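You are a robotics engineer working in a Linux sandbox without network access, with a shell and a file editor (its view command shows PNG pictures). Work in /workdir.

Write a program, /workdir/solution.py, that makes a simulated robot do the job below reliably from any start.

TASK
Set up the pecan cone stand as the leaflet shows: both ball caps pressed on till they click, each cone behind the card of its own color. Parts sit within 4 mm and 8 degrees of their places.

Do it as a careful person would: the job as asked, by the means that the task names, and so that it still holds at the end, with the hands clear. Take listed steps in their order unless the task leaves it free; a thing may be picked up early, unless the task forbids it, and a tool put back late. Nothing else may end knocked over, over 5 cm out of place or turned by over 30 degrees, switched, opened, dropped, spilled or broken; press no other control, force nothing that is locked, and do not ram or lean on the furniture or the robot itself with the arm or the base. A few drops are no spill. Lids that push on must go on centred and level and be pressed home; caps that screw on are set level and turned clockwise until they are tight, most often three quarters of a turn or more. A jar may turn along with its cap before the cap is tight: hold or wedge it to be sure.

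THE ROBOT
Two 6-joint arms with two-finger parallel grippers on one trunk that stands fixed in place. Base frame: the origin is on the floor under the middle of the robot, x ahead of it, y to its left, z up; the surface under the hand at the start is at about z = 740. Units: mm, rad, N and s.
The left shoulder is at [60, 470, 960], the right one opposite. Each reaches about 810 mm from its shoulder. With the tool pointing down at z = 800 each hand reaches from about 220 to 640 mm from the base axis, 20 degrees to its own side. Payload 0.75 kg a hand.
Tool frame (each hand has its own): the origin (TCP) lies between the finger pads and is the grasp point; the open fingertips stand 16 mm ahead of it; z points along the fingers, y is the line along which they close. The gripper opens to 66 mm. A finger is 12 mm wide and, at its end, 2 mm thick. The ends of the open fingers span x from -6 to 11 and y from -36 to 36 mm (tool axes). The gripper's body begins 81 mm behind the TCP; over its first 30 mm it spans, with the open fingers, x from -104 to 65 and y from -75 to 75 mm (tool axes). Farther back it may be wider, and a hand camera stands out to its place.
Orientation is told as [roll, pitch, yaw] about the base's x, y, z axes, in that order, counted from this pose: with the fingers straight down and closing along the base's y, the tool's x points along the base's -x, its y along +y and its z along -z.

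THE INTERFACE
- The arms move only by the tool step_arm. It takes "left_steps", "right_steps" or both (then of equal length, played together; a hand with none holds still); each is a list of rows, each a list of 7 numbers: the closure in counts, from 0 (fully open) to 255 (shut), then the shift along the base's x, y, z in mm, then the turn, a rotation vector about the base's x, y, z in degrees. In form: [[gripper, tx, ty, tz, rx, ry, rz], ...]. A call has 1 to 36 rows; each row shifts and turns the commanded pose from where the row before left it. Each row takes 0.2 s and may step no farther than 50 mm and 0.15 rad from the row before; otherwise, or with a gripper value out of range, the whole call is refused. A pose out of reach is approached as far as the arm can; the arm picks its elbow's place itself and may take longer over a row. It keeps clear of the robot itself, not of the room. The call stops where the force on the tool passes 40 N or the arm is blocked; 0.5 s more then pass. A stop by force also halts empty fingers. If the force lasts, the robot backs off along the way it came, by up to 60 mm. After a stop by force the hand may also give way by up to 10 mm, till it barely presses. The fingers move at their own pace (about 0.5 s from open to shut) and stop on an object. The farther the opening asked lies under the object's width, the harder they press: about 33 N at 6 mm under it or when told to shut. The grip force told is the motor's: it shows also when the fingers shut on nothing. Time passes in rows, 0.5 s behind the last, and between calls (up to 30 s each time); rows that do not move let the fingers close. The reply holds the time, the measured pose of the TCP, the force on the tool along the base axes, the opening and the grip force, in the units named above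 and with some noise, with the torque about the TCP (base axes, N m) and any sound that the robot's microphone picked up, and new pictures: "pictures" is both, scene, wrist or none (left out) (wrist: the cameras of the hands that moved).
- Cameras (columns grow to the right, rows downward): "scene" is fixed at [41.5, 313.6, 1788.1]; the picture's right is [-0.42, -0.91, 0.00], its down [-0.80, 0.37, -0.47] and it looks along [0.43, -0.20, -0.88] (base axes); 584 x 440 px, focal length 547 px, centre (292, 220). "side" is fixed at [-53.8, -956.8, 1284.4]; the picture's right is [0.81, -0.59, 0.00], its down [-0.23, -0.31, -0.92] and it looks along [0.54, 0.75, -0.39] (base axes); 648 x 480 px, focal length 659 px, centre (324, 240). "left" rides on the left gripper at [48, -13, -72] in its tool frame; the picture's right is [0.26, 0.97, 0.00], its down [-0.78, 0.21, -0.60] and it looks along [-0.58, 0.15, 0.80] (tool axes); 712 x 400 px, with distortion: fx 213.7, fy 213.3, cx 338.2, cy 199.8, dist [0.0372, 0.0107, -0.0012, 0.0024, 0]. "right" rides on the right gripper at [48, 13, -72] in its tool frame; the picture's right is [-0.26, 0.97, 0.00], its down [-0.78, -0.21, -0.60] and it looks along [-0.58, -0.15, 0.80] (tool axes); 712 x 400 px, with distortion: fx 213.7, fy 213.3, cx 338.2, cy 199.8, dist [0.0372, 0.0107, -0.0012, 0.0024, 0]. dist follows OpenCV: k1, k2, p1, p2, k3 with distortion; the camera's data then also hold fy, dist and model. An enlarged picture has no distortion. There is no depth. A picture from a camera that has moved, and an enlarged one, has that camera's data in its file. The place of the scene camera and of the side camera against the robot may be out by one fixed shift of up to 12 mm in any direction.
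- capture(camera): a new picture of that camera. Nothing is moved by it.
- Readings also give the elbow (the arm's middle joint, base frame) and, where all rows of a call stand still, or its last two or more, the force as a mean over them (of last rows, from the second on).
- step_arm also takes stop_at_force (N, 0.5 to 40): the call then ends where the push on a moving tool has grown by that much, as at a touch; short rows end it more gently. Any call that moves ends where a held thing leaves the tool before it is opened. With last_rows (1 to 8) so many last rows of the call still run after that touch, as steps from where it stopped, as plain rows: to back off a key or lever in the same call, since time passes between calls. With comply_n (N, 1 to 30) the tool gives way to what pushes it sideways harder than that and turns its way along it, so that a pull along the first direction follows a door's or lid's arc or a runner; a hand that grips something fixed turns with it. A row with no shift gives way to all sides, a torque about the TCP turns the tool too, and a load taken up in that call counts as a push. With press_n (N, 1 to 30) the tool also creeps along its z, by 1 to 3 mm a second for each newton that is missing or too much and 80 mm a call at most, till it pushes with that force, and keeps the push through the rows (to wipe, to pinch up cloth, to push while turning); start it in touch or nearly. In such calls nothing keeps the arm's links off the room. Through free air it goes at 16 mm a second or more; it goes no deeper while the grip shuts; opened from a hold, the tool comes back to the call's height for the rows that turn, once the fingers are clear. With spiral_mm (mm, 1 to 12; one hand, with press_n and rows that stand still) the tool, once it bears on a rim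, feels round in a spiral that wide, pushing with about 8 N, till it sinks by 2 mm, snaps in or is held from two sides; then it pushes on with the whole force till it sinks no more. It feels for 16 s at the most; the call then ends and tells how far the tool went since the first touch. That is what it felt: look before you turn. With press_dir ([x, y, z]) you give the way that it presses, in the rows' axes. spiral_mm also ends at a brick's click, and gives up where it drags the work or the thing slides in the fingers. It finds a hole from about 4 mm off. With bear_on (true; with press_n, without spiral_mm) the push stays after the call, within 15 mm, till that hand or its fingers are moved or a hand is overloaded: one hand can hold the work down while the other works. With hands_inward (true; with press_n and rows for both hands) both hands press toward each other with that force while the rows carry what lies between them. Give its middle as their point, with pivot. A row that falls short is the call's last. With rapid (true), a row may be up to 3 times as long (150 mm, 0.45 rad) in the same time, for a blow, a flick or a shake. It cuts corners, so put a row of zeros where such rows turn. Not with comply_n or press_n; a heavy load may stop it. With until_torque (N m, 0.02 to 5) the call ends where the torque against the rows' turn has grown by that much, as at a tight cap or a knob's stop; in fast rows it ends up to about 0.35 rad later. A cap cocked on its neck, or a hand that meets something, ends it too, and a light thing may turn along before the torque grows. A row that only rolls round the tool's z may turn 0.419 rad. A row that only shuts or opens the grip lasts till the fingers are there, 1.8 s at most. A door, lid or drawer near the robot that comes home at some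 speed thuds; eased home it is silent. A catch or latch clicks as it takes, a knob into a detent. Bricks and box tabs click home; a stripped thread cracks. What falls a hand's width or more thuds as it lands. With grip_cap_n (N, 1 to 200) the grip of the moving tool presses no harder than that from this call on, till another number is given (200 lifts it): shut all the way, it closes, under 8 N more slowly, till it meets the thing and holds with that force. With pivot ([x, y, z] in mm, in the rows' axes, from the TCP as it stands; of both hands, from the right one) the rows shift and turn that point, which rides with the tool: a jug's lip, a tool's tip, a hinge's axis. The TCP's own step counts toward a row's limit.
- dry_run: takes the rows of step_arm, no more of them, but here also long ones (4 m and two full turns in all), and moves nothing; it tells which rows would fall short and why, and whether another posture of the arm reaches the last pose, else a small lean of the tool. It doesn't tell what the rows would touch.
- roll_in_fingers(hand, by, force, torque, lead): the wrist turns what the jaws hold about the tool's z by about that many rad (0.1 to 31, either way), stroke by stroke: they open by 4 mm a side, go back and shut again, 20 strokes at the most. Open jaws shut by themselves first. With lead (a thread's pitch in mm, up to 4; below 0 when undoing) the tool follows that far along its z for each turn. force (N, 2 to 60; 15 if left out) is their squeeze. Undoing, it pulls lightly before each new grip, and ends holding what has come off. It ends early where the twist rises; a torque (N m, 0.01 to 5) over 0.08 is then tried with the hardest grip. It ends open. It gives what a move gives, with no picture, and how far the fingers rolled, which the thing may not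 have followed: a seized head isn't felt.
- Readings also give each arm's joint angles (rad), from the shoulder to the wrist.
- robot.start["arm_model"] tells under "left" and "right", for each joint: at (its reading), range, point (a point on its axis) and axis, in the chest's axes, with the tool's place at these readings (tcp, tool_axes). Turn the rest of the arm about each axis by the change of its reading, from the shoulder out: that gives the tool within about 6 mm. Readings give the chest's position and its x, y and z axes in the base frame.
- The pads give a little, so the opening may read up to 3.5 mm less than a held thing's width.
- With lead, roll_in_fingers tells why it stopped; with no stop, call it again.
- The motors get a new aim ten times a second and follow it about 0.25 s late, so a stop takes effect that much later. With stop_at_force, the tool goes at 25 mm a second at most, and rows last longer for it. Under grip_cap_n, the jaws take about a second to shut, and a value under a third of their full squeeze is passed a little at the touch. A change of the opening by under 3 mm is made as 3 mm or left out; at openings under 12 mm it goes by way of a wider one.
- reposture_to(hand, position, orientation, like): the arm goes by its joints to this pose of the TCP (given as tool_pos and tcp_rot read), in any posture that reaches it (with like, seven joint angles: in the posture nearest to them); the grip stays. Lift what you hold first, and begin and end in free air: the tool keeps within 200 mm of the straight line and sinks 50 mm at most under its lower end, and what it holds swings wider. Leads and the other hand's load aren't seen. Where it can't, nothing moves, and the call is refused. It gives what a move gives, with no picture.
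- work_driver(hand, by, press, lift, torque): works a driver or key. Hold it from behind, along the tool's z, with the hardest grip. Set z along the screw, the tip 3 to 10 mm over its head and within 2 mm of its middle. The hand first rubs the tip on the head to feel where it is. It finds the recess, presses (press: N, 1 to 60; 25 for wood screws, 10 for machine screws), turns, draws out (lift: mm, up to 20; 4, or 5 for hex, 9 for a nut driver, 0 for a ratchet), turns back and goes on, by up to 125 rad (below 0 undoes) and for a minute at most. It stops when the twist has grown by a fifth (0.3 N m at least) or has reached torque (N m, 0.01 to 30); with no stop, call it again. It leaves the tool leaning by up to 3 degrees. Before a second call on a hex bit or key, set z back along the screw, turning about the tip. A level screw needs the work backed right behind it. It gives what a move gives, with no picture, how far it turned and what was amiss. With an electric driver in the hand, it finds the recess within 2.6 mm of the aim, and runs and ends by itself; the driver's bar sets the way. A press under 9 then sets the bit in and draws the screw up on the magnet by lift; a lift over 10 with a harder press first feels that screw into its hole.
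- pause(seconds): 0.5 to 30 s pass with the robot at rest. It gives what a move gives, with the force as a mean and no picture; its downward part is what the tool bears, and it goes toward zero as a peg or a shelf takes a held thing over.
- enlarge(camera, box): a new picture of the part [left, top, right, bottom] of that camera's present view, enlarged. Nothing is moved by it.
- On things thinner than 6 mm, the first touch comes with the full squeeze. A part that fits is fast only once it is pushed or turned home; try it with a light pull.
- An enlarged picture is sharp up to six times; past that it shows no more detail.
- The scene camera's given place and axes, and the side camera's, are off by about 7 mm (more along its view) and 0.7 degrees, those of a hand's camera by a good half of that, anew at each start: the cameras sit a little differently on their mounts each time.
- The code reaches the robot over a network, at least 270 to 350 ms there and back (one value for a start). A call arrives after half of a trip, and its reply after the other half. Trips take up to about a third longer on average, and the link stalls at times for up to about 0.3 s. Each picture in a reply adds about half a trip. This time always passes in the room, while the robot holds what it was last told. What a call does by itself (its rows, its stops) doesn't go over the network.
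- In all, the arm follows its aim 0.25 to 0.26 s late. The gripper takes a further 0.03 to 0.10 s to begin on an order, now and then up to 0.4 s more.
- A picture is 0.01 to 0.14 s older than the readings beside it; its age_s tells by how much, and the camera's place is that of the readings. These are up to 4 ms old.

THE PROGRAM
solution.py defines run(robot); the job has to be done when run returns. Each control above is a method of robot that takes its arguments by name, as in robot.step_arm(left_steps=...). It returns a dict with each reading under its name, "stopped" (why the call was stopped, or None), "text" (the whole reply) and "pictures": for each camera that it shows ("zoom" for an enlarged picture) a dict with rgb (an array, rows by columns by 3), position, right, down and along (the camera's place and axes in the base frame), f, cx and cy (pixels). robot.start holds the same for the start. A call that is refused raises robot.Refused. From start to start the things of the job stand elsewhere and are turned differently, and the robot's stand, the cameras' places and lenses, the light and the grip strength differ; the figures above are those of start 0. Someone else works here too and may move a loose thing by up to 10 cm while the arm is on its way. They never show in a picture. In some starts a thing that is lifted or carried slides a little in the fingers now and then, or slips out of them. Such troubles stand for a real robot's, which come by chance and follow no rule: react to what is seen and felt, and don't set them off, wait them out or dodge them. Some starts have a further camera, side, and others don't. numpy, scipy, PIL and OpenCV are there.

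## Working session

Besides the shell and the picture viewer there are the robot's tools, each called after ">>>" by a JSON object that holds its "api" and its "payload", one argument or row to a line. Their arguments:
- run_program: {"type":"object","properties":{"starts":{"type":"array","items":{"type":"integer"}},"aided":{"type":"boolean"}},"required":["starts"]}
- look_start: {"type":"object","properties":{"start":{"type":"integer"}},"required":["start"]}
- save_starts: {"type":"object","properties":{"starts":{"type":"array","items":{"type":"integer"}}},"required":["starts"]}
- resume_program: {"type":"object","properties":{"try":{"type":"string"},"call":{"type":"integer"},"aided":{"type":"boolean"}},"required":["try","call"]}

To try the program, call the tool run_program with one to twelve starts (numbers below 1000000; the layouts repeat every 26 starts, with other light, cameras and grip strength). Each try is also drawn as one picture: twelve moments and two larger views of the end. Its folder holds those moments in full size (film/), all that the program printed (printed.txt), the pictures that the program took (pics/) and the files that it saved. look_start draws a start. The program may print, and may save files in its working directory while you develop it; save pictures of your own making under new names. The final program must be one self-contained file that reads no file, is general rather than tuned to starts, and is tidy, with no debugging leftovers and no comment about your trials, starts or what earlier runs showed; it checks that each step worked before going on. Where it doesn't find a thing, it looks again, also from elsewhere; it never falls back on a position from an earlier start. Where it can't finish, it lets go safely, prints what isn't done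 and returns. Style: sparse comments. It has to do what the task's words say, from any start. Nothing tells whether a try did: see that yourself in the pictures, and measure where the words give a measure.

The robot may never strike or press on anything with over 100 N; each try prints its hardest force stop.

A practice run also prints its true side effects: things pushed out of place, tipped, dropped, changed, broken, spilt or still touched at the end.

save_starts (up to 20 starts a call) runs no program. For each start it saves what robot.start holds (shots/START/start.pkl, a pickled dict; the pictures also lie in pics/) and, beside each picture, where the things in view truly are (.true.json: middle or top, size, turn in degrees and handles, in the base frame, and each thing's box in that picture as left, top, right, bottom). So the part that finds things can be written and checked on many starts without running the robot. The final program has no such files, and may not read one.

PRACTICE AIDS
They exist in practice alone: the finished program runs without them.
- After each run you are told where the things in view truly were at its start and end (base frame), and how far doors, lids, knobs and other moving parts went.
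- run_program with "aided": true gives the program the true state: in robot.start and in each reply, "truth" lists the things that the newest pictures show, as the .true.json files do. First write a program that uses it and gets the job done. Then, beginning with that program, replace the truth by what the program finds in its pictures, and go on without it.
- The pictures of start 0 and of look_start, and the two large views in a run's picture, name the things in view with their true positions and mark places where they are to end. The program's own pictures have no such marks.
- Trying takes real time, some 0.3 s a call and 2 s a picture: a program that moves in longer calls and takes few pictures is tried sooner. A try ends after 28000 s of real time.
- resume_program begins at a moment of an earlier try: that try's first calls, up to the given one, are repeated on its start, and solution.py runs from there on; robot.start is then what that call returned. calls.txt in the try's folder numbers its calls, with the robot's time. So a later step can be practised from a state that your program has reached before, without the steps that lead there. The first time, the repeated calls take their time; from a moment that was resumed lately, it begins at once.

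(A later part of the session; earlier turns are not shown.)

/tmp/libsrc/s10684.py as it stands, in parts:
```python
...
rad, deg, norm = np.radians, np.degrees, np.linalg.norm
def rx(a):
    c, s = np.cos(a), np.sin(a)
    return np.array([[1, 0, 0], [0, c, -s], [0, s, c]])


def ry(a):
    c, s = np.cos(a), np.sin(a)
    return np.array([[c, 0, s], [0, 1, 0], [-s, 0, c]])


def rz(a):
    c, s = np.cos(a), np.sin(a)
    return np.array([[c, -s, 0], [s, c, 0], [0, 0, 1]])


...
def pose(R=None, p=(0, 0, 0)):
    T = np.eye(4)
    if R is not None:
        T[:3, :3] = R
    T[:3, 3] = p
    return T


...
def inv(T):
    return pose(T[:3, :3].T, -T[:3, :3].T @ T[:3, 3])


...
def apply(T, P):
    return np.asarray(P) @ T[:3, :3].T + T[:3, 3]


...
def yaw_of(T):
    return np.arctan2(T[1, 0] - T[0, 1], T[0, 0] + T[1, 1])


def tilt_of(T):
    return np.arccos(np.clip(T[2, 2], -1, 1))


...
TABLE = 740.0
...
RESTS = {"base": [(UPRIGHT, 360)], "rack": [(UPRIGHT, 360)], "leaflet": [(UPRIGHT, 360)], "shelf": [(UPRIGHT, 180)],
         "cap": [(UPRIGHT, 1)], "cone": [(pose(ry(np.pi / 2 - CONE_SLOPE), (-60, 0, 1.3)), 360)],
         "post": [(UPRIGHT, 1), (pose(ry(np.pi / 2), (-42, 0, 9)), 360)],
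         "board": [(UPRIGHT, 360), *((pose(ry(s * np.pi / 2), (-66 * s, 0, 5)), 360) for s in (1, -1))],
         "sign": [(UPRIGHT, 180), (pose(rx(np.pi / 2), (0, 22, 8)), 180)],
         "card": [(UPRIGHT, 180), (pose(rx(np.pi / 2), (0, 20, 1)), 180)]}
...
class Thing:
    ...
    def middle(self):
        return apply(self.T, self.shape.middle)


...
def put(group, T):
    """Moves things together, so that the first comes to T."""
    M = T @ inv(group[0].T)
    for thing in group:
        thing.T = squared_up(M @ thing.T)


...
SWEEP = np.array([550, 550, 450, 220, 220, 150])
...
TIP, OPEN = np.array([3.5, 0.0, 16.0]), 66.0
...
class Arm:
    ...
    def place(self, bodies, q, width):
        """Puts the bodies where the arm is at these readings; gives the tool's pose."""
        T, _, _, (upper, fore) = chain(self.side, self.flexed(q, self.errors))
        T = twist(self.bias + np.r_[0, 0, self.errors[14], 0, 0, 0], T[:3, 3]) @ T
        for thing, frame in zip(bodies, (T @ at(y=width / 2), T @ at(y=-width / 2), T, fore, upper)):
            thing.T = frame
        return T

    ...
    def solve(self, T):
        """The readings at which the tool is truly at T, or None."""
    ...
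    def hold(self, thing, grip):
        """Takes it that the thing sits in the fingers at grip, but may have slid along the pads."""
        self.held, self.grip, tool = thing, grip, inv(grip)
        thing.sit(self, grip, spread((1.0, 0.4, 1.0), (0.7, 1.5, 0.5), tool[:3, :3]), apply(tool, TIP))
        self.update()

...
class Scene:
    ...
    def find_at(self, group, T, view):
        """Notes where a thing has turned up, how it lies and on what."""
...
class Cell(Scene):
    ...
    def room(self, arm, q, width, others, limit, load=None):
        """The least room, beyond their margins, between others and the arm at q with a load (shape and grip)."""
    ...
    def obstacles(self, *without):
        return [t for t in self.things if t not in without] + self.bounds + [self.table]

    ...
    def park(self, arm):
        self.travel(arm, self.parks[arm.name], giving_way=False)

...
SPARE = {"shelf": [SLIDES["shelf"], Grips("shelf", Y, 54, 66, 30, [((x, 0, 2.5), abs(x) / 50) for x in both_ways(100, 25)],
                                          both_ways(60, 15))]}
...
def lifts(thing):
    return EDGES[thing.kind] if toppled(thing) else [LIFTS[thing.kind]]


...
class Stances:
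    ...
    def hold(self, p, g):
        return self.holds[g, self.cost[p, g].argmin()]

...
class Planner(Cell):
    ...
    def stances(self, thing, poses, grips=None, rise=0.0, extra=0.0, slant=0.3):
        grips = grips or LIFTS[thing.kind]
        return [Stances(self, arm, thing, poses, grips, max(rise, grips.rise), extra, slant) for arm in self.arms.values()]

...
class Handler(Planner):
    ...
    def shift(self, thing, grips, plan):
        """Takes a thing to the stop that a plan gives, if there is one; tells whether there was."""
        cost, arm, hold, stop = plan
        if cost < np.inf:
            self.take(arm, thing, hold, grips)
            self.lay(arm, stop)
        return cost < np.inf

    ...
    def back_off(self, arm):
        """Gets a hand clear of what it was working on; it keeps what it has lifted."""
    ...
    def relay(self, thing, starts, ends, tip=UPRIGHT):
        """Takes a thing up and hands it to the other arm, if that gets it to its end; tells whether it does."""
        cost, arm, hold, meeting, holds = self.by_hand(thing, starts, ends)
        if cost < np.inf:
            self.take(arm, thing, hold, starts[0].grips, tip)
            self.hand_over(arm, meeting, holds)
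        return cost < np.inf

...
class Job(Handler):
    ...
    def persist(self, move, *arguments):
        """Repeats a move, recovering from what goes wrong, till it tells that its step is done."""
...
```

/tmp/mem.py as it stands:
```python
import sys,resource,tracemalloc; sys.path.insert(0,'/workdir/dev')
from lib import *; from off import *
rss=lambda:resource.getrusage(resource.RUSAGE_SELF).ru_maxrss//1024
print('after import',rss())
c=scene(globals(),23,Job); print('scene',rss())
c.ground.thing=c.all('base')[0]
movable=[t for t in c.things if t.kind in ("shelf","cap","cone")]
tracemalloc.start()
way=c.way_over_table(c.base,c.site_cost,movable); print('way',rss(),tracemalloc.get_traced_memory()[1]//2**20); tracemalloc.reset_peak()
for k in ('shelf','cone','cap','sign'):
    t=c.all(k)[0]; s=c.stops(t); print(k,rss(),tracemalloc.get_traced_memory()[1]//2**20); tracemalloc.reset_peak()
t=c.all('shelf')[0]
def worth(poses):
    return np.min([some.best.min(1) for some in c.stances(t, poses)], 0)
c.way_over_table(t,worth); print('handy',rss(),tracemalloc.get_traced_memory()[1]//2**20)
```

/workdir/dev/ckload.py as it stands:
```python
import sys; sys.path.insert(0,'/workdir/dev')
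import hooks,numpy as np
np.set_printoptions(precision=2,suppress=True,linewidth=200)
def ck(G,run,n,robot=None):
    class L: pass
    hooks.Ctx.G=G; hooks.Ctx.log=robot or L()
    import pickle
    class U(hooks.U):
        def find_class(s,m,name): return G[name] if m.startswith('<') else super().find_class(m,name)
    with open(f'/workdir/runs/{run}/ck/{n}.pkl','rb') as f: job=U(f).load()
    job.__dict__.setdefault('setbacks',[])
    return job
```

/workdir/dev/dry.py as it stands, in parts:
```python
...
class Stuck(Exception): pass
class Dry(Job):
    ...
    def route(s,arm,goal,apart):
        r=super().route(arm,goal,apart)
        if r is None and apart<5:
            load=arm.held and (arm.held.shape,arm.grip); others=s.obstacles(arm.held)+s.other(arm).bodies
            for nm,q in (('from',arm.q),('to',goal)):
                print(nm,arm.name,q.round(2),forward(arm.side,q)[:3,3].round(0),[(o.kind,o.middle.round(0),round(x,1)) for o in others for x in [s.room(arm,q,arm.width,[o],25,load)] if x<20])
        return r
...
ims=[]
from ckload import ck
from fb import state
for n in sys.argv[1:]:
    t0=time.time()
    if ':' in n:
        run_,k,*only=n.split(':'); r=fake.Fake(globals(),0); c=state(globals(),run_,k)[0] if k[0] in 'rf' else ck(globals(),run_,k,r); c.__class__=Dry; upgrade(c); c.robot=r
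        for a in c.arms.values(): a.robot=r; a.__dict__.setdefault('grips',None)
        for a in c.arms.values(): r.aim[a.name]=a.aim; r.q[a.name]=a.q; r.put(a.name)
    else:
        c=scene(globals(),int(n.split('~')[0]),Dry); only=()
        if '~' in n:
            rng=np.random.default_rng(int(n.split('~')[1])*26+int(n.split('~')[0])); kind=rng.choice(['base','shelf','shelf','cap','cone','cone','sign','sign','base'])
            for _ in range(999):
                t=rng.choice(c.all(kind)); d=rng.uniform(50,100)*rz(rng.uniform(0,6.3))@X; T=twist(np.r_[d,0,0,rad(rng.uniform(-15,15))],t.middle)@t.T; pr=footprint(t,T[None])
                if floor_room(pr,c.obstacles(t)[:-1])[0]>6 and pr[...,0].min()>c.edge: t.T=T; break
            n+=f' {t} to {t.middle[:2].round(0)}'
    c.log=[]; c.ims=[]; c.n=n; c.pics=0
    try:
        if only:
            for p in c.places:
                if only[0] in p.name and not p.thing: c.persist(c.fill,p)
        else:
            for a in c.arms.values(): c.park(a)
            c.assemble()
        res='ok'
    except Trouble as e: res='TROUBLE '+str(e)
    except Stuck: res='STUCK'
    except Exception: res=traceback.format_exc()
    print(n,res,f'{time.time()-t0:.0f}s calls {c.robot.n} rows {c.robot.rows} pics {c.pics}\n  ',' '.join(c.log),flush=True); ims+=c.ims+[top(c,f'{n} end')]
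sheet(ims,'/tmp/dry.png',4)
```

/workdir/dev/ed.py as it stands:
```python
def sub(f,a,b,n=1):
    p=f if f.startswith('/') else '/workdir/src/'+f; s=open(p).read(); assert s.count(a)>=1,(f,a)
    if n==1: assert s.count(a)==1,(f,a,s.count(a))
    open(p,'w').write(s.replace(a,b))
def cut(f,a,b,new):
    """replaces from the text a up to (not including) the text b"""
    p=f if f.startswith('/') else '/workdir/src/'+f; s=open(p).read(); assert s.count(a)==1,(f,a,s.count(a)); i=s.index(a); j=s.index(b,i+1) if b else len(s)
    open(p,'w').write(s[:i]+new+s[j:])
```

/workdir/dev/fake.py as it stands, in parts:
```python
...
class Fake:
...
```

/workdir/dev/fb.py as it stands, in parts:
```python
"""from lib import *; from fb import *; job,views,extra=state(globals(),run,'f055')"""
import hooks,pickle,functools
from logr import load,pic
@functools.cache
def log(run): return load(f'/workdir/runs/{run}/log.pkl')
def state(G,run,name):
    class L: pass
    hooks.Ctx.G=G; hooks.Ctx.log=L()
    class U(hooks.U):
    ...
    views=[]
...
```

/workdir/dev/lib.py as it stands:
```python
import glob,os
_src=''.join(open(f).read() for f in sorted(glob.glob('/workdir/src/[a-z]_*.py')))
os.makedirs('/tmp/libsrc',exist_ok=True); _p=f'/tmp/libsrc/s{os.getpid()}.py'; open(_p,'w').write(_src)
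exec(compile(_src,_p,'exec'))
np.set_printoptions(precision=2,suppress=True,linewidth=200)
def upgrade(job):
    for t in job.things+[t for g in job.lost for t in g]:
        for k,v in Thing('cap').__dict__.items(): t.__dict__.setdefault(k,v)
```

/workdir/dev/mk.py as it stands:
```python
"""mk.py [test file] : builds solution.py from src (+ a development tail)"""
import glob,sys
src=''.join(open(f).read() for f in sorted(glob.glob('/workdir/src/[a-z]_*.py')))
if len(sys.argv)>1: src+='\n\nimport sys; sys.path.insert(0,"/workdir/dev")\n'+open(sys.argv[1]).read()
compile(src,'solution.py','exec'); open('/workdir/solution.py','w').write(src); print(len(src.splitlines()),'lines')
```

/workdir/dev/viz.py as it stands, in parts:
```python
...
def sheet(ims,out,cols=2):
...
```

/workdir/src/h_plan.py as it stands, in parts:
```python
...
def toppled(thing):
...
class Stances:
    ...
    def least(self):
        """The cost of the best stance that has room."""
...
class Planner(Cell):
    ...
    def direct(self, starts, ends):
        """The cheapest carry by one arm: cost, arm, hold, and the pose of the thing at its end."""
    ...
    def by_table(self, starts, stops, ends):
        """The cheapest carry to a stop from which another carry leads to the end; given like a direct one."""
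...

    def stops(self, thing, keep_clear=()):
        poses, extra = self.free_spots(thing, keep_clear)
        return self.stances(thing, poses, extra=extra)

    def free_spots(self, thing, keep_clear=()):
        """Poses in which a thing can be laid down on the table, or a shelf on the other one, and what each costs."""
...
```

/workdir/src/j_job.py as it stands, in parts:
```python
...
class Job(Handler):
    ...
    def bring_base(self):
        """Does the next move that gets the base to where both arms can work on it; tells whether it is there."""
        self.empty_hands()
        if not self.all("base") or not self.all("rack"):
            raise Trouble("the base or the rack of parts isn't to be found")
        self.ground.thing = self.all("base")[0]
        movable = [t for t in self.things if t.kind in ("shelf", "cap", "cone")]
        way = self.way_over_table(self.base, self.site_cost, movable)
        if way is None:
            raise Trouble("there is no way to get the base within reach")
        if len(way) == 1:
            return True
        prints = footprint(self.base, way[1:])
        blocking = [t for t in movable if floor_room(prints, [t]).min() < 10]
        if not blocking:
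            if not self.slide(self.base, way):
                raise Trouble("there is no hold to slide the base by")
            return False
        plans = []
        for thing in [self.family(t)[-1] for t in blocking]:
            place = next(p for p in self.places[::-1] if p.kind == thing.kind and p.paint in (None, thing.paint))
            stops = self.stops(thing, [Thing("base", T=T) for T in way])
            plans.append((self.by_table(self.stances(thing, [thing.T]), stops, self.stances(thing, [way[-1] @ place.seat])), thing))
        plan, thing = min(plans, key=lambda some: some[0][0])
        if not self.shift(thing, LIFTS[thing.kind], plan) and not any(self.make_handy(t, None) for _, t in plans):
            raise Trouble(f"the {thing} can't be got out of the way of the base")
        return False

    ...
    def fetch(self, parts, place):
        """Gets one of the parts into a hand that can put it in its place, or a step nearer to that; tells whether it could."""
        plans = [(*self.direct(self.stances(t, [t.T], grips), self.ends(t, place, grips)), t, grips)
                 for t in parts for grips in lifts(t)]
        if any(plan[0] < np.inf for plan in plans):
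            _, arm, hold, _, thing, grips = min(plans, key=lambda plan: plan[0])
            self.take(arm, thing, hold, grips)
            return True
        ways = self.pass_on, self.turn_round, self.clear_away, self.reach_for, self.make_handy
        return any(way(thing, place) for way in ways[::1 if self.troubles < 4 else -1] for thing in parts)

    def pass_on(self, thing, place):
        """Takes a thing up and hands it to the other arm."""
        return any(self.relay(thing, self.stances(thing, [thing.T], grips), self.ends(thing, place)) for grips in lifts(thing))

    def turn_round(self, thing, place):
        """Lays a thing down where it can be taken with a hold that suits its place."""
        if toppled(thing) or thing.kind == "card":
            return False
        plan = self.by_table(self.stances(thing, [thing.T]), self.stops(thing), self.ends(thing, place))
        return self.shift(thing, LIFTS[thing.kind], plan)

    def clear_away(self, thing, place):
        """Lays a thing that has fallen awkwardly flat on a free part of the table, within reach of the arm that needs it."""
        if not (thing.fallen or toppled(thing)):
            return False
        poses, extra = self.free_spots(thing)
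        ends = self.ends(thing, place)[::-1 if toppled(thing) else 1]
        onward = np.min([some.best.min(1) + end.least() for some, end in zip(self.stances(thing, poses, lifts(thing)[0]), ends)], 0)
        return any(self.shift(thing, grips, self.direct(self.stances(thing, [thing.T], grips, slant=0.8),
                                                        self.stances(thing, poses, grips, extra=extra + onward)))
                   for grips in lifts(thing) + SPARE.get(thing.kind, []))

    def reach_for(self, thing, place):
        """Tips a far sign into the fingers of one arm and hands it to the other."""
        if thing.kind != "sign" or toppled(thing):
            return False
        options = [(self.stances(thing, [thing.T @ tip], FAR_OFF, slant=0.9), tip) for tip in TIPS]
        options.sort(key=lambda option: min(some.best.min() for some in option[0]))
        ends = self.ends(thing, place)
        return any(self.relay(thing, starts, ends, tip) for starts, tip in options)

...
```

```bash
cd /workdir; export OMP_NUM_THREADS=1; python3 - <<'E'
s=open('/workdir/dev/dry.py').read()
head=s[:s.index('ims=[]\nfrom ckload')]
open('/workdir/dev/dropdry.py','w').write(head+'''from ckload import ck
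import re,glob,os
def heights(things):
    H=np.zeros((600,400),np.float32)+TABLE
    for t in things:
        for c_ in t.shape.corners:
            P=apply(t.T,c_); m=np.zeros(H.shape,np.uint8); cv2.fillConvexPoly(m,cv2.convexHull(np.round((P[:,:2]+[0,900])/3).astype(np.int32)),1)
            H=np.where(m>0,np.maximum(H,P[:,2].max()-(8 if t.kind=='cone' else 0)),H)
    return H
def fall(c,t,rng):
    others=[o for o in c.things if o is not t]; H=heights(others)
    k=rng.integers(1,len(RESTS[t.kind])) if len(RESTS[t.kind])>1 else 0; rest=RESTS[t.kind][k][0]
    P=np.vstack([t.shape.middle+(t.shape.wires-t.shape.middle)*f for f in (1,.7,.35)])
    for tries in range(200):
        mid=t.middle[:2]+rng.normal(size=2)*(25+tries); R0=rz(yaw_of(t.T)+rng.normal()*.3+(np.pi/2*0))@rest[:3,:3]; best=(1e9,)
        for a in rad(np.arange(-40,41,2.5)):
            for b in rad(np.arange(-40,41,2.5)):
                R=rx(a)@ry(b)@R0; Q=(P-t.shape.middle)@R.T; cell=np.clip(np.round((Q[:,:2]+mid+[0,900])/3).astype(int),0,[399,599])
                z=(H[cell[:,1],cell[:,0]]-Q[:,2]).max()
                if z<best[0]: best=z,R
        T=pose(best[1],np.r_[mid,best[0]]-best[1]@t.shape.middle)
        if best[0]<TABLE+55 and mid[0]>c.edge+10: break
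    t.T,t.on,t.rest,t.fallen=T,None,int(k),True; c.find_at([t],T,None)
def upside_down(*a): return False
class Dropped(Exception): pass
ims=[]; word=sys.argv[1]; seed=int(sys.argv[2])
for run_ in sys.argv[3:]:
    marks=re.findall(r'\\[(\\d+)\\] CHECKPOINT (.*) wall',open(f'/workdir/runs/{run_}/dev.txt').read())
    rng=np.random.default_rng(seed*1000+int(run_.split('start')[1]))
    idx=[i for i,(n,w) in enumerate(marks) if word in w and (i+1==len(marks) or marks[i+1][1]!=w) ]
    if not idx: continue
    i=idx[rng.integers(len(idx))]; name=marks[i][1]; r=fake.Fake(globals(),0); c=ck(globals(),run_,marks[i-1][0],r); c.__class__=Dry; upgrade(c)
    for a in c.arms.values(): r.aim[a.name]=a.aim; r.q[a.name]=a.q; r.put(a.name); a.grips=None
    c.log=[]; c.ims=[]; c.n=run_; c.pics=0; c.troubles=0; t0=time.time(); place=next(p for p in c.places if p.name==name); share=rng.uniform(.1,.95)
    def put_up(arm,place):
        del c.put_up
        def sweep(route,speed=38.0):
            del arm.sweep
            d=np.r_[0,np.cumsum(norm(np.diff(route,axis=0)*SWEEP,axis=1))]; k=np.searchsorted(d,share*d[-1]*.999)
            q=route[k-1]+(route[k]-route[k-1])*(share*d[-1]-d[k-1])/(d[k]-d[k-1]); arm.sweep(list(route[:k])+[q]); t,arm.held=arm.held,None; r.stop[arm.name]=0; fall(c,t,rng); raise Dropped(t)
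        arm.sweep=sweep
        return c.put_up(arm,place)
    c.put_up=put_up
    try:
        c.persist(c.fill,place); continue
    except Dropped as e: t=e.args[0]
    except Stuck: continue
    info=f'{run_[4:]} {name} tilt {deg(tilt_of(t.T@inv(RESTS[t.kind][t.rest][0]))):.0f} z {t.middle[2]-TABLE:.0f}'; c.log=[]; ims.append(top(c,run_[4:],[t]))
    def recover(n=[0]):
        n[0]+=1
        if n[0]>3: raise Stuck()
        for a in c.arms.values(): c.back_off(a)
        for a in 2*list(c.arms.values()):
            with suppress(Trouble): c.park(a)
    c.recover=recover
    try: recover(); c.persist(c.fill,place); res='ok'+('' if place.thing is t else ' OTHER')
    except Trouble as e: res='TROUBLE '+str(e)
    except Stuck: res='STUCK'
    except Exception: res=traceback.format_exc()
    print(info,res,f'{time.time()-t0:.0f}s',' '.join(c.log),flush=True)
sheet(ims,f'/tmp/drop_{word}.png',4)
''')
E
R=$(ls runs | grep -E "^03[24]_"); (python3 dev/dropdry.py board 1 $R > /tmp/db.txt 2>&1 & python3 dev/dropdry.py shelf 1 $R > /tmp/ds.txt 2>&1; wait); cut -c1-200 /tmp/db.txt /tmp/ds.txt
```

```text
no part can be got to the place of the right end board; looking again
no part can be got to the place of the right end board; looking again
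no part can be got to the place of the right end board; looking again
start54 right end board tilt 10 z 17 STUCK 3s 
start58 left end board tilt 0 z 21 ok 4s R:board0w58 hand >40
start61 left end board tilt 0 z 22 ok 5s R:board15w8 hand >10
start65 left end board tilt 45 z 54 ok 5s R:board19w8 hand >10
start66 left end board tilt 0 z 21 ok 2s R:board45w8 >45
start67 right end board tilt 0 z 21 ok 3s L:board15w58 hand >30
start68 right end board tilt 0 z 21 ok 4s R:board30w8 hand >30
start69 left end board tilt 0 z 21 ok 2s L:board15w58 hand >30
no part can be got to the place of the right end board; looking again
no part can be got to the place of the right end board; looking again
no part can be got to the place of the right end board; looking again
start70 right end board tilt 16 z 19 STUCK 2s 
start71 left end board tilt 0 z 21 ok 2s L:board15w58 >75
start72 left end board tilt 0 z 21 ok 3s L:board0w58 hand >40
start73 right end board tilt 0 z 22 ok 3s L:board45w8 hand >10
start74 left end board tilt 0 z 21 ok 3s R:board30w8 >60
start87 right end board tilt 40 z 50 ok 3s R:board11w8 >60
start94 left end board tilt 34 z 45 ok 7s R:board10w58 lay(531,-374,5) R:board15w58 hand >30
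start54 front shelf tilt 40 z 38 ok 9s L:shelf44 lay(289,306,10) L:shelf10 >10
start58 back shelf tilt 15 z 38 ok 2s L:shelf17 >20
start61 back shelf tilt 39 z 36 ok 4s L:shelf39 lay(282,308,0) L:shelf10 >10
start65 back shelf tilt 8 z 40 ok 2s L:shelf8 >0
start66 back shelf tilt 0 z 5 ok 2s L:shelf10 >10
start67 front shelf tilt 12 z 27 ok 3s R:shelf16 >10
start68 front shelf tilt 40 z 54 ok 6s L:shelf45 lay(287,372,10) L:shelf10 >10
start69 back shelf tilt 46 z 54 ok 10s L:shelf19w37.5 lay(528,176,0) L:shelf10 >10
start70 front shelf tilt 0 z 22 ok 3s L:shelf10 >10
start71 back shelf tilt 50 z 43 ok 7s L:shelf20w37.5 lay(426,506,0) L:shelf0 >0
start72 back shelf tilt 15 z 14 ok 4s L:shelf19 >10
start73 front shelf tilt 53 z 41 ok 7s L:shelf23w37.5 lay(294,307,10) L:shelf10 >10
start74 back shelf tilt 25 z 31 ok 3s L:shelf29 lay(279,308,0) L:shelf10 >10
start87 front shelf tilt 11 z 30 ok 2s L:shelf21 >10
start94 back shelf tilt 13 z 31 ok 2s L:shelf13 >0
```

View /tmp/drop_board.png

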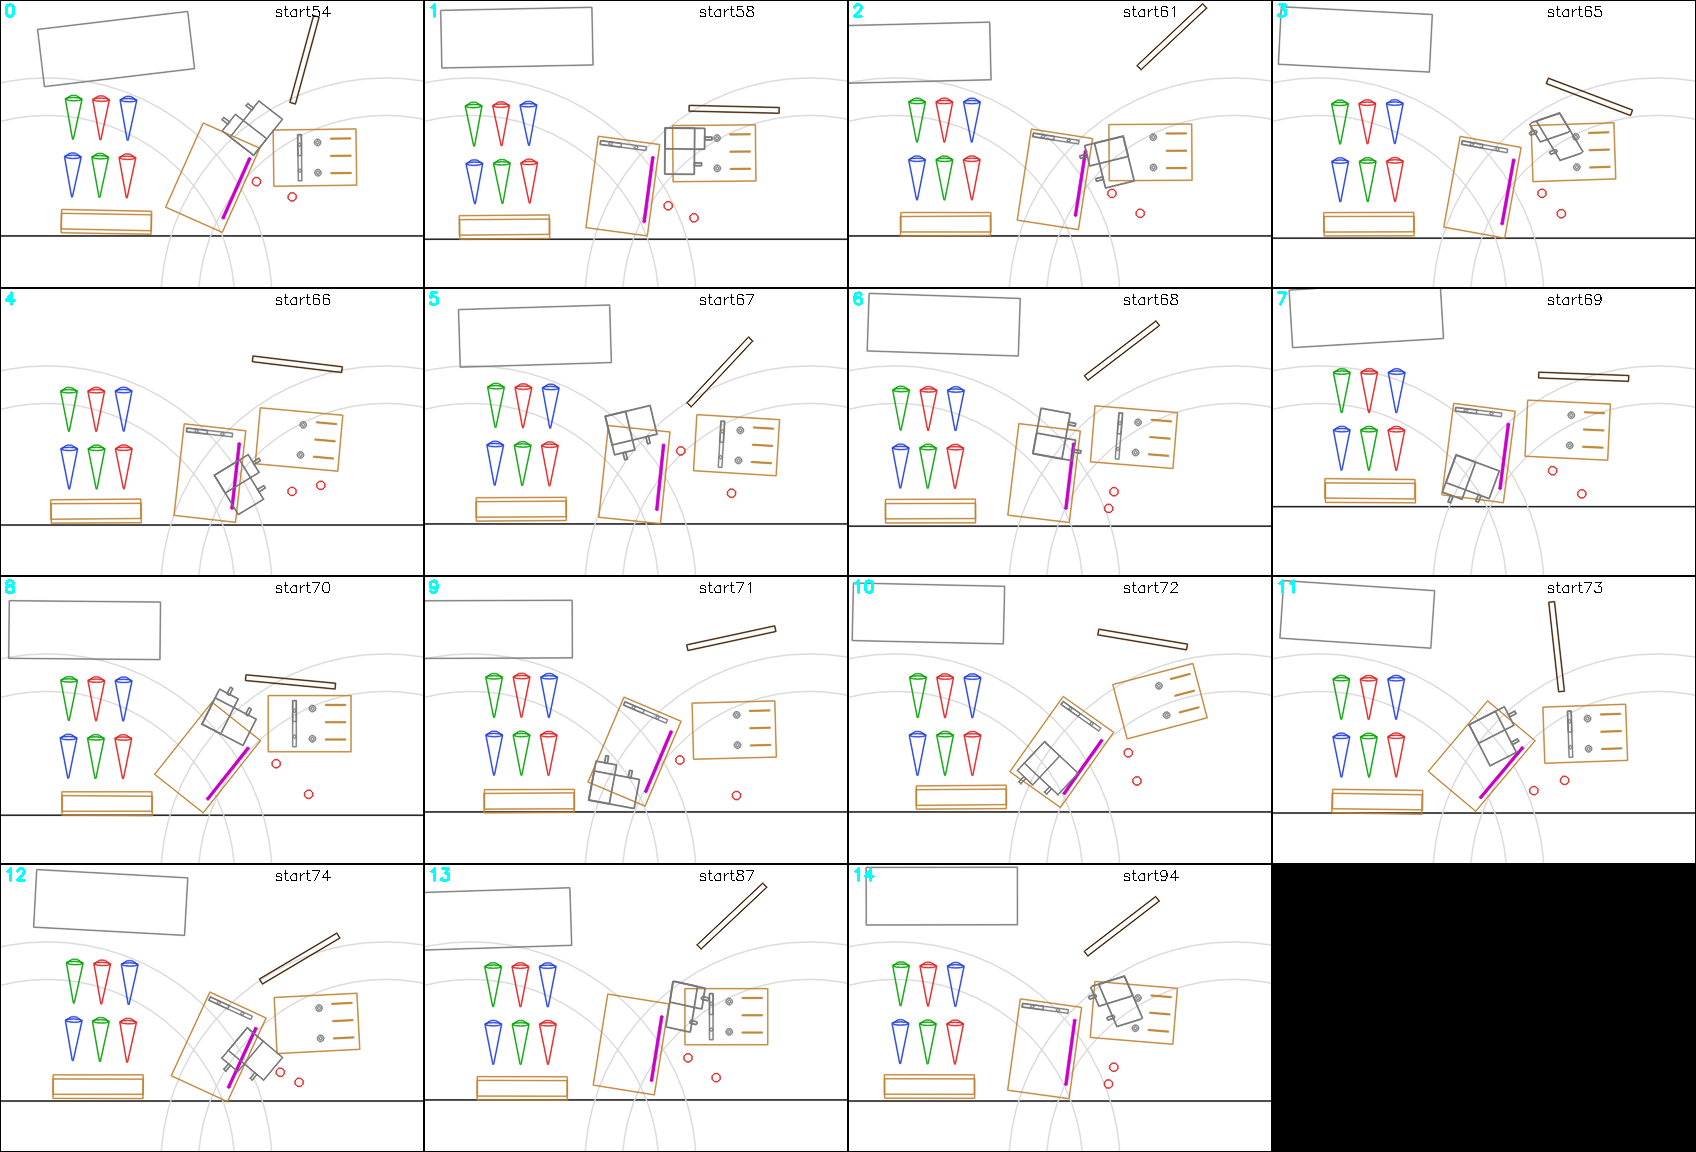

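```bash
cd /workdir; export OMP_NUM_THREADS=1; python3 - <<'E'
import sys; sys.path.insert(0,'/workdir/dev')
from ed import *
sub('/workdir/dev/dropdry.py',"    print(info,res,","""    if os.environ.get('WHY') and res[:2]!='ok':
        print(t.T[:3].round(2))
        for grips in lifts(t)+SPARE.get(t.kind,[]):
            for st in c.stances(t,[t.T],grips,slant=.8):
                for g in np.flatnonzero(np.isfinite(st.best[0]))[:6]:
                    T=t.T@st.hold(0,g); q=st.arm.solve(T)
                    print(grips.width,st.arm.name,apply(T,TIP).round(0),round(st.best[0,g],2),q is not None and [(o.kind,round(x,1)) for o in c.obstacles(t) for x in [c.room(st.arm,q,grips.opening,[o],5)] if x<3])
    print(info,res,""")
E
WHY=1 python3 dev/dropdry.py board 1 032_start54 034_start70 2>&1 | cut -c1-200
```

```text
no part can be got to the place of the right end board; looking again
no part can be got to the place of the right end board; looking again
no part can be got to the place of the right end board; looking again
[[  -0.17   -0.77    0.61  520.48]
 [   0.      0.62    0.79 -142.65]
 [  -0.98    0.14   -0.11  764.29]]
58 right [552. -45. 757.] 0.38 [('base', np.float64(1.8))]
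58 right [552. -45. 757.] 0.41 [('base', np.float64(1.8))]
58 right [552. -45. 757.] 0.4 [('base', np.float64(2.6))]
58 right [552. -45. 757.] 0.54 [('base', np.float64(2.6))]
8 right [608. -87. 747.] 0.93 [('board', np.float64(1.8)), ('body', np.float64(1.0))]
8 right [608. -87. 747.] 0.91 [('rack', np.float64(2.3)), ('board', np.float64(-8.7)), ('body', np.float64(1.0))]
8 right [569. -21. 754.] 1.21 []
8 right [569. -21. 754.] 1.2 []
start54 right end board tilt 10 z 17 STUCK 3s 
no part can be got to the place of the right end board; looking again
no part can be got to the place of the right end board; looking again
no part can be got to the place of the right end board; looking again
[[ -0.22   0.46   0.86 461.51]
 [  0.17   0.89  -0.43 -17.24]
 [ -0.96   0.05  -0.27 777.04]]
8 right [530. -91. 747.] 0.91 [('body', np.float64(2.6))]
8 right [530. -91. 747.] 0.91 [('body', np.float64(2.6))]
8 right [529. -91. 747.] 0.89 []
8 right [529. -91. 747.] 0.86 []
8 right [528. -91. 746.] 1.4 []
start70 right end board tilt 16 z 19 STUCK 3s 
```

```bash
cd /workdir; export OMP_NUM_THREADS=1; cat > /tmp/e3.py <<'E'
import sys; sys.path.insert(0,'/workdir/dev')
from ed import *
cut('j_job.py','    def turn_round(self','    def reach_for','''    def turn_round(self, thing, place):
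        """Lays a thing down where it can be taken with a hold that suits its place."""
        plan = lambda grips: self.by_table(self.starts(thing, grips), self.stops(thing, grips), self.ends(thing, place, grips))
        return thing.kind != "card" and any(self.shift(thing, grips, plan(grips)) for grips in lifts(thing))

    def clear_away(self, thing, place):
        """Lays a thing that has fallen awkwardly flat on a free part of the table, within reach of the arm that needs it."""
        if not (thing.fallen or toppled(thing)):
            return False
        poses, extra = self.free_spots(thing)
        ends = self.ends(thing, place)[::-1 if toppled(thing) else 1]
        extra += np.min([some.best.min(1) + end.least() for some, end in zip(self.stances(thing, poses, lifts(thing)[0]), ends)], 0)
        plan = lambda grips: self.direct(self.starts(thing, grips), self.stances(thing, poses, grips, extra=extra))
        return any(self.shift(thing, grips, plan(grips)) for grips in lifts(thing) + SPARE.get(thing.kind, []))

''')
sub('j_job.py','''self.direct(self.stances(t, [t.T], grips), self.ends(t, place, grips)), t, grips)
                 for t in parts''','''self.direct(self.starts(t, grips), self.ends(t, place, grips)), t, grips) for t in parts''')
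sub('j_job.py','self.relay(thing, self.stances(thing, [thing.T], grips),','self.relay(thing, self.starts(thing, grips),')
sub('j_job.py','''            stops = self.stops(thing, [Thing("base", T=T) for T in way])
            plans.append((self.by_table(self.stances(thing, [thing.T]), stops,''','''            stops = self.stops(thing, keep_clear=[Thing("base", T=T) for T in way])
            plans.append((self.by_table(self.starts(thing), stops,''')
sub('h_plan.py','''    def stops(self, thing, keep_clear=()):
        poses, extra = self.free_spots(thing, keep_clear)
        return self.stances(thing, poses, extra=extra)
''','''    def starts(self, thing, grips=None):
        return self.stances(thing, [thing.T], grips, slant=0.8 if thing.fallen else 0.3)

    def stops(self, thing, grips=None, keep_clear=()):
        poses, extra = self.free_spots(thing, keep_clear)
        return self.stances(thing, poses, grips, extra=extra)
''')
E
python3 /tmp/e3.py; R=$(ls runs | grep -E "^03[24]_"); ( (python3 dev/dropdry.py board 1 032_start54 034_start70;  python3 dev/dropdry.py board 2 $R; python3 dev/dropdry.py card 2 $R) > /tmp/db.txt 2>&1 & (python3 dev/dropdry.py shelf 2 $R; python3 dev/dropdry.py post 2 $R)  > /tmp/ds.txt 2>&1; wait); cat /tmp/db.txt /tmp/ds.txt | grep -v "looking again" | cut -c1-160
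```

```text
start54 right end board tilt 10 z 17 ok 5s R:board39w8 lay(642,-374,5) R:board15w8 >75
start70 right end board tilt 16 z 19 ok 4s R:board15w8 lay(309,-462,5) R:board45w8 >45
start54 left end board tilt 11 z 21 ok 4s R:board18w58 hand >30
start58 left end board tilt 28 z 32 ok 5s R:board40w58 hand >30
start61 right end board tilt 0 z 22 ok 2s L:board15w58 >75
start65 right end board tilt 0 z 21 ok 9s R:board15w8 hand >30
start66 left end board tilt 0 z 21 ok 4s L:board15w58 hand >30
start67 left end board tilt 0 z 21 ok 4s L:board15w58 hand >30
start68 left end board tilt 0 z 21 ok 2s L:board45w8 >45
from left [ 0.06 -0.3   1.86  0.06  1.57  0.07] [ 328.  440. 1068.] []
to left [ 1.5   0.32  1.44 -1.06  0.96 -0.68] [ 243.  -61. 1070.] [('board', array([ 290.,  -94., 1056.]), np.float64(5.0))]
start69 right end board tilt 0 z 21 ok 18s R:board45w8 hand lay(384,-374,5) R:board15w8 >75
start70 left end board tilt 0 z 22 ok 2s R:board15w58 hand >30
start71 right end board tilt 0 z 21 STUCK 3s 
start72 left end board tilt 0 z 21 ok 2s L:board15w58 >75
start73 right end board tilt 0 z 22 ok 4s L:board15w8 lay(631,115,5) L:board15w58 hand >30
start74 right end board tilt 0 z 21 ok 2s R:board0w8 >90
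start87 left end board tilt 0 z 21 ok 2s R:board30w8 >60
start94 left end board tilt 0 z 22 ok 2s R:board0w8 hand >10
Traceback (most recent call last):
  File "/workdir/dev/dropdry.py", line 87, in <module>
    c.persist(c.fill,place); continue
    ~~~~~~~~~^^^^^^^^^^^^^^
  File "/tmp/libsrc/s10751.py", line 2493, in persist
    if move(*arguments):
       ~~~~^^^^^^^^^^^^
  File "/tmp/libsrc/s10751.py", line 2264, in fill
    return any(self.put_up(arm, place) for arm in holders())
  File "/tmp/libsrc/s10751.py", line 2264, in <genexpr>
    return any(self.put_up(arm, place) for arm in holders())
               ~~~~~~~~~~~^^^^^^^^^^^^
  File "/workdir/dev/dropdry.py", line 84, in put_up
    return c.put_up(arm,place)
           ~~~~~~~~^^^^^^^^^^^
  File "/workdir/dev/dropdry.py", line 30, in put_up
    r=super().put_up(arm,place); s.note(f'>{deg(np.arccos(-arm.T[2,2])):.0f}'); return r
  File "/tmp/libsrc/s10751.py", line 2353, in put_up
    self.travel(arm, tool(depth + 15))
    ~~~~~~~~~~~^^^^^^^^^^^^^^^^^^^^^^^
  File "/tmp/libsrc/s10751.py", line 1510, in travel
    arm.sweep(route)
    ~~~~~~~~~^^^^^^^
  File "/workdir/dev/dropdry.py", line 82, in sweep
    q=route[k-1]+(route[k]-route[k-1])*(share*d[-1]-d[k-1])/(d[k]-d[k-1]); arm.sweep(list(route[:k])+[q]); t,arm.held=arm.held,None; r.stop[arm.name]=0; fall(c,
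                                                                                                                                                         ~~~~^^^
  File "/workdir/dev/dropdry.py", line 65, in fall
    t.T,t.on,t.rest,t.fallen=T,None,int(k),True; c.find_at([t],T,None)
                                                 ~~~~~~~~~^^^^^^^^^^^^
  File "/tmp/libsrc/s10751.py", line 1275, in find_at
    if thing.rest and thing.kind in BLANKS and upside_down(view, thing):
                                               ~~~~~~~~~~~^^^^^^^^^^^^^
  File "/tmp/libsrc/s10751.py", line 852, in upside_down
    here, there = (tone(view.smooth[view.pixels(apply(thing.T, P))[:2]])[:, 0].std() for P in (patch, mirrored))
    ^^^^^^^^^^^
  File "/tmp/libsrc/s10751.py", line 852, in <genexpr>
    here, there = (tone(view.smooth[view.pixels(apply(thing.T, P))[:2]])[:, 0].std() for P in (patch, mirrored))
                        ^^^^^^^^^^^
AttributeError: 'NoneType' object has no attribute 'smooth'
start54 back shelf tilt 44 z 43 ok 3s L:shelf42 >10
start58 back shelf tilt 45 z 23 STUCK 7s 
start61 front shelf tilt 10 z 11 ok 7s L:shelf22 >20
start65 front shelf tilt 10 z 28 ok 4s L:shelf2 >10
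start66 back shelf tilt 24 z 37 ok 3s L:shelf24 >0
start67 back shelf tilt 20 z 14 ok 2s L:shelf28 >20
start68 back shelf tilt 0 z 5 ok 7s L:shelf10 >10
start69 front shelf tilt 40 z 38 ok 7s L:shelf25w37.5 lay(343,327,10) L:shelf10 >10
start70 back shelf tilt 39 z 22 ok 5s L:shelf47 >30
start71 front shelf tilt 6 z 13 ok 5s L:shelf10 >10
start72 back shelf tilt 28 z 18 ok 2s L:shelf28 >0
start73 front shelf tilt 42 z 28 ok 3s R:shelf50 >30
start74 front shelf tilt 11 z 20 ok 2s L:shelf13 >10
start87 back shelf tilt 18 z 14 ok 1s L:shelf18 >0
start94 back shelf tilt 51 z 28 ok 1s L:shelf57 >30
start54 right sign post tilt 53 z 17 ok 1s R:post10 >70
start58 right sign post tilt 18 z 25 ok 1s R:post11 >80
start61 left sign post tilt 0 z 26 ok OTHER 4s R:post20 >20
start65 left sign post tilt 35 z 18 ok 1s R:post33 >70
start66 right sign post tilt 25 z 24 ok 1s R:post43 >90
start67 right sign post tilt 18 z 25 ok 2s R:post33 >90
start68 right sign post tilt 18 z 9 STUCK 6s 
start69 left sign post tilt 32 z 30 ok 3s R:post49 >30
start70 right sign post tilt 25 z 9 STUCK 6s 
start71 left sign post tilt 18 z 25 ok 1s R:post29 >80
start72 right sign post tilt 23 z 18 ok 2s R:post37 >40
start73 left sign post tilt 22 z 25 ok OTHER 4s R:post40 >40
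start74 left sign post tilt 48 z 50 ok 5s R:post62 >80
start87 right sign post tilt 23 z 9 STUCK 7s 
start94 right sign post tilt 15 z 25 ok 1s R:post0 >90
```

```bash
cd /workdir; export OMP_NUM_THREADS=1; sed -i 's/^def upside_down(\*a): return False/import lib; lib.upside_down=lambda *a: False/' dev/dropdry.py; cat > dev/cfg.py <<'E'
DROPS={80:{'right end board':.5,'left end board':.7,'front shelf':.7},
88:{'right end board':.9,'left end board':.25,'front shelf':.9},
86:{'front shelf':.5,'back shelf':.9},
76:{'right end board':.7,'left end board':.9,'back shelf':.7},
77:{'left end board':.5,'front shelf':.3,'back shelf':.5},
75:{'right end board':.3,'front shelf':.8},
78:{'left end board':.8,'back shelf':.8},
79:{'right end board':.6,'front shelf':.6}}
ONLY=('board','shelf')
NO_SIDE=(77,78,79)
E
python3 dev/mk.py dev/t6.py; python3 /tmp/mem.py; rm -rf /tmp/src_036; cp -r src /tmp/src_036
```

```text
2577 lines
after import 87
scene 112
way 330 204
shelf 330 58
cone 330 92
cap 330 53
sign 330 56
handy 330 144
```

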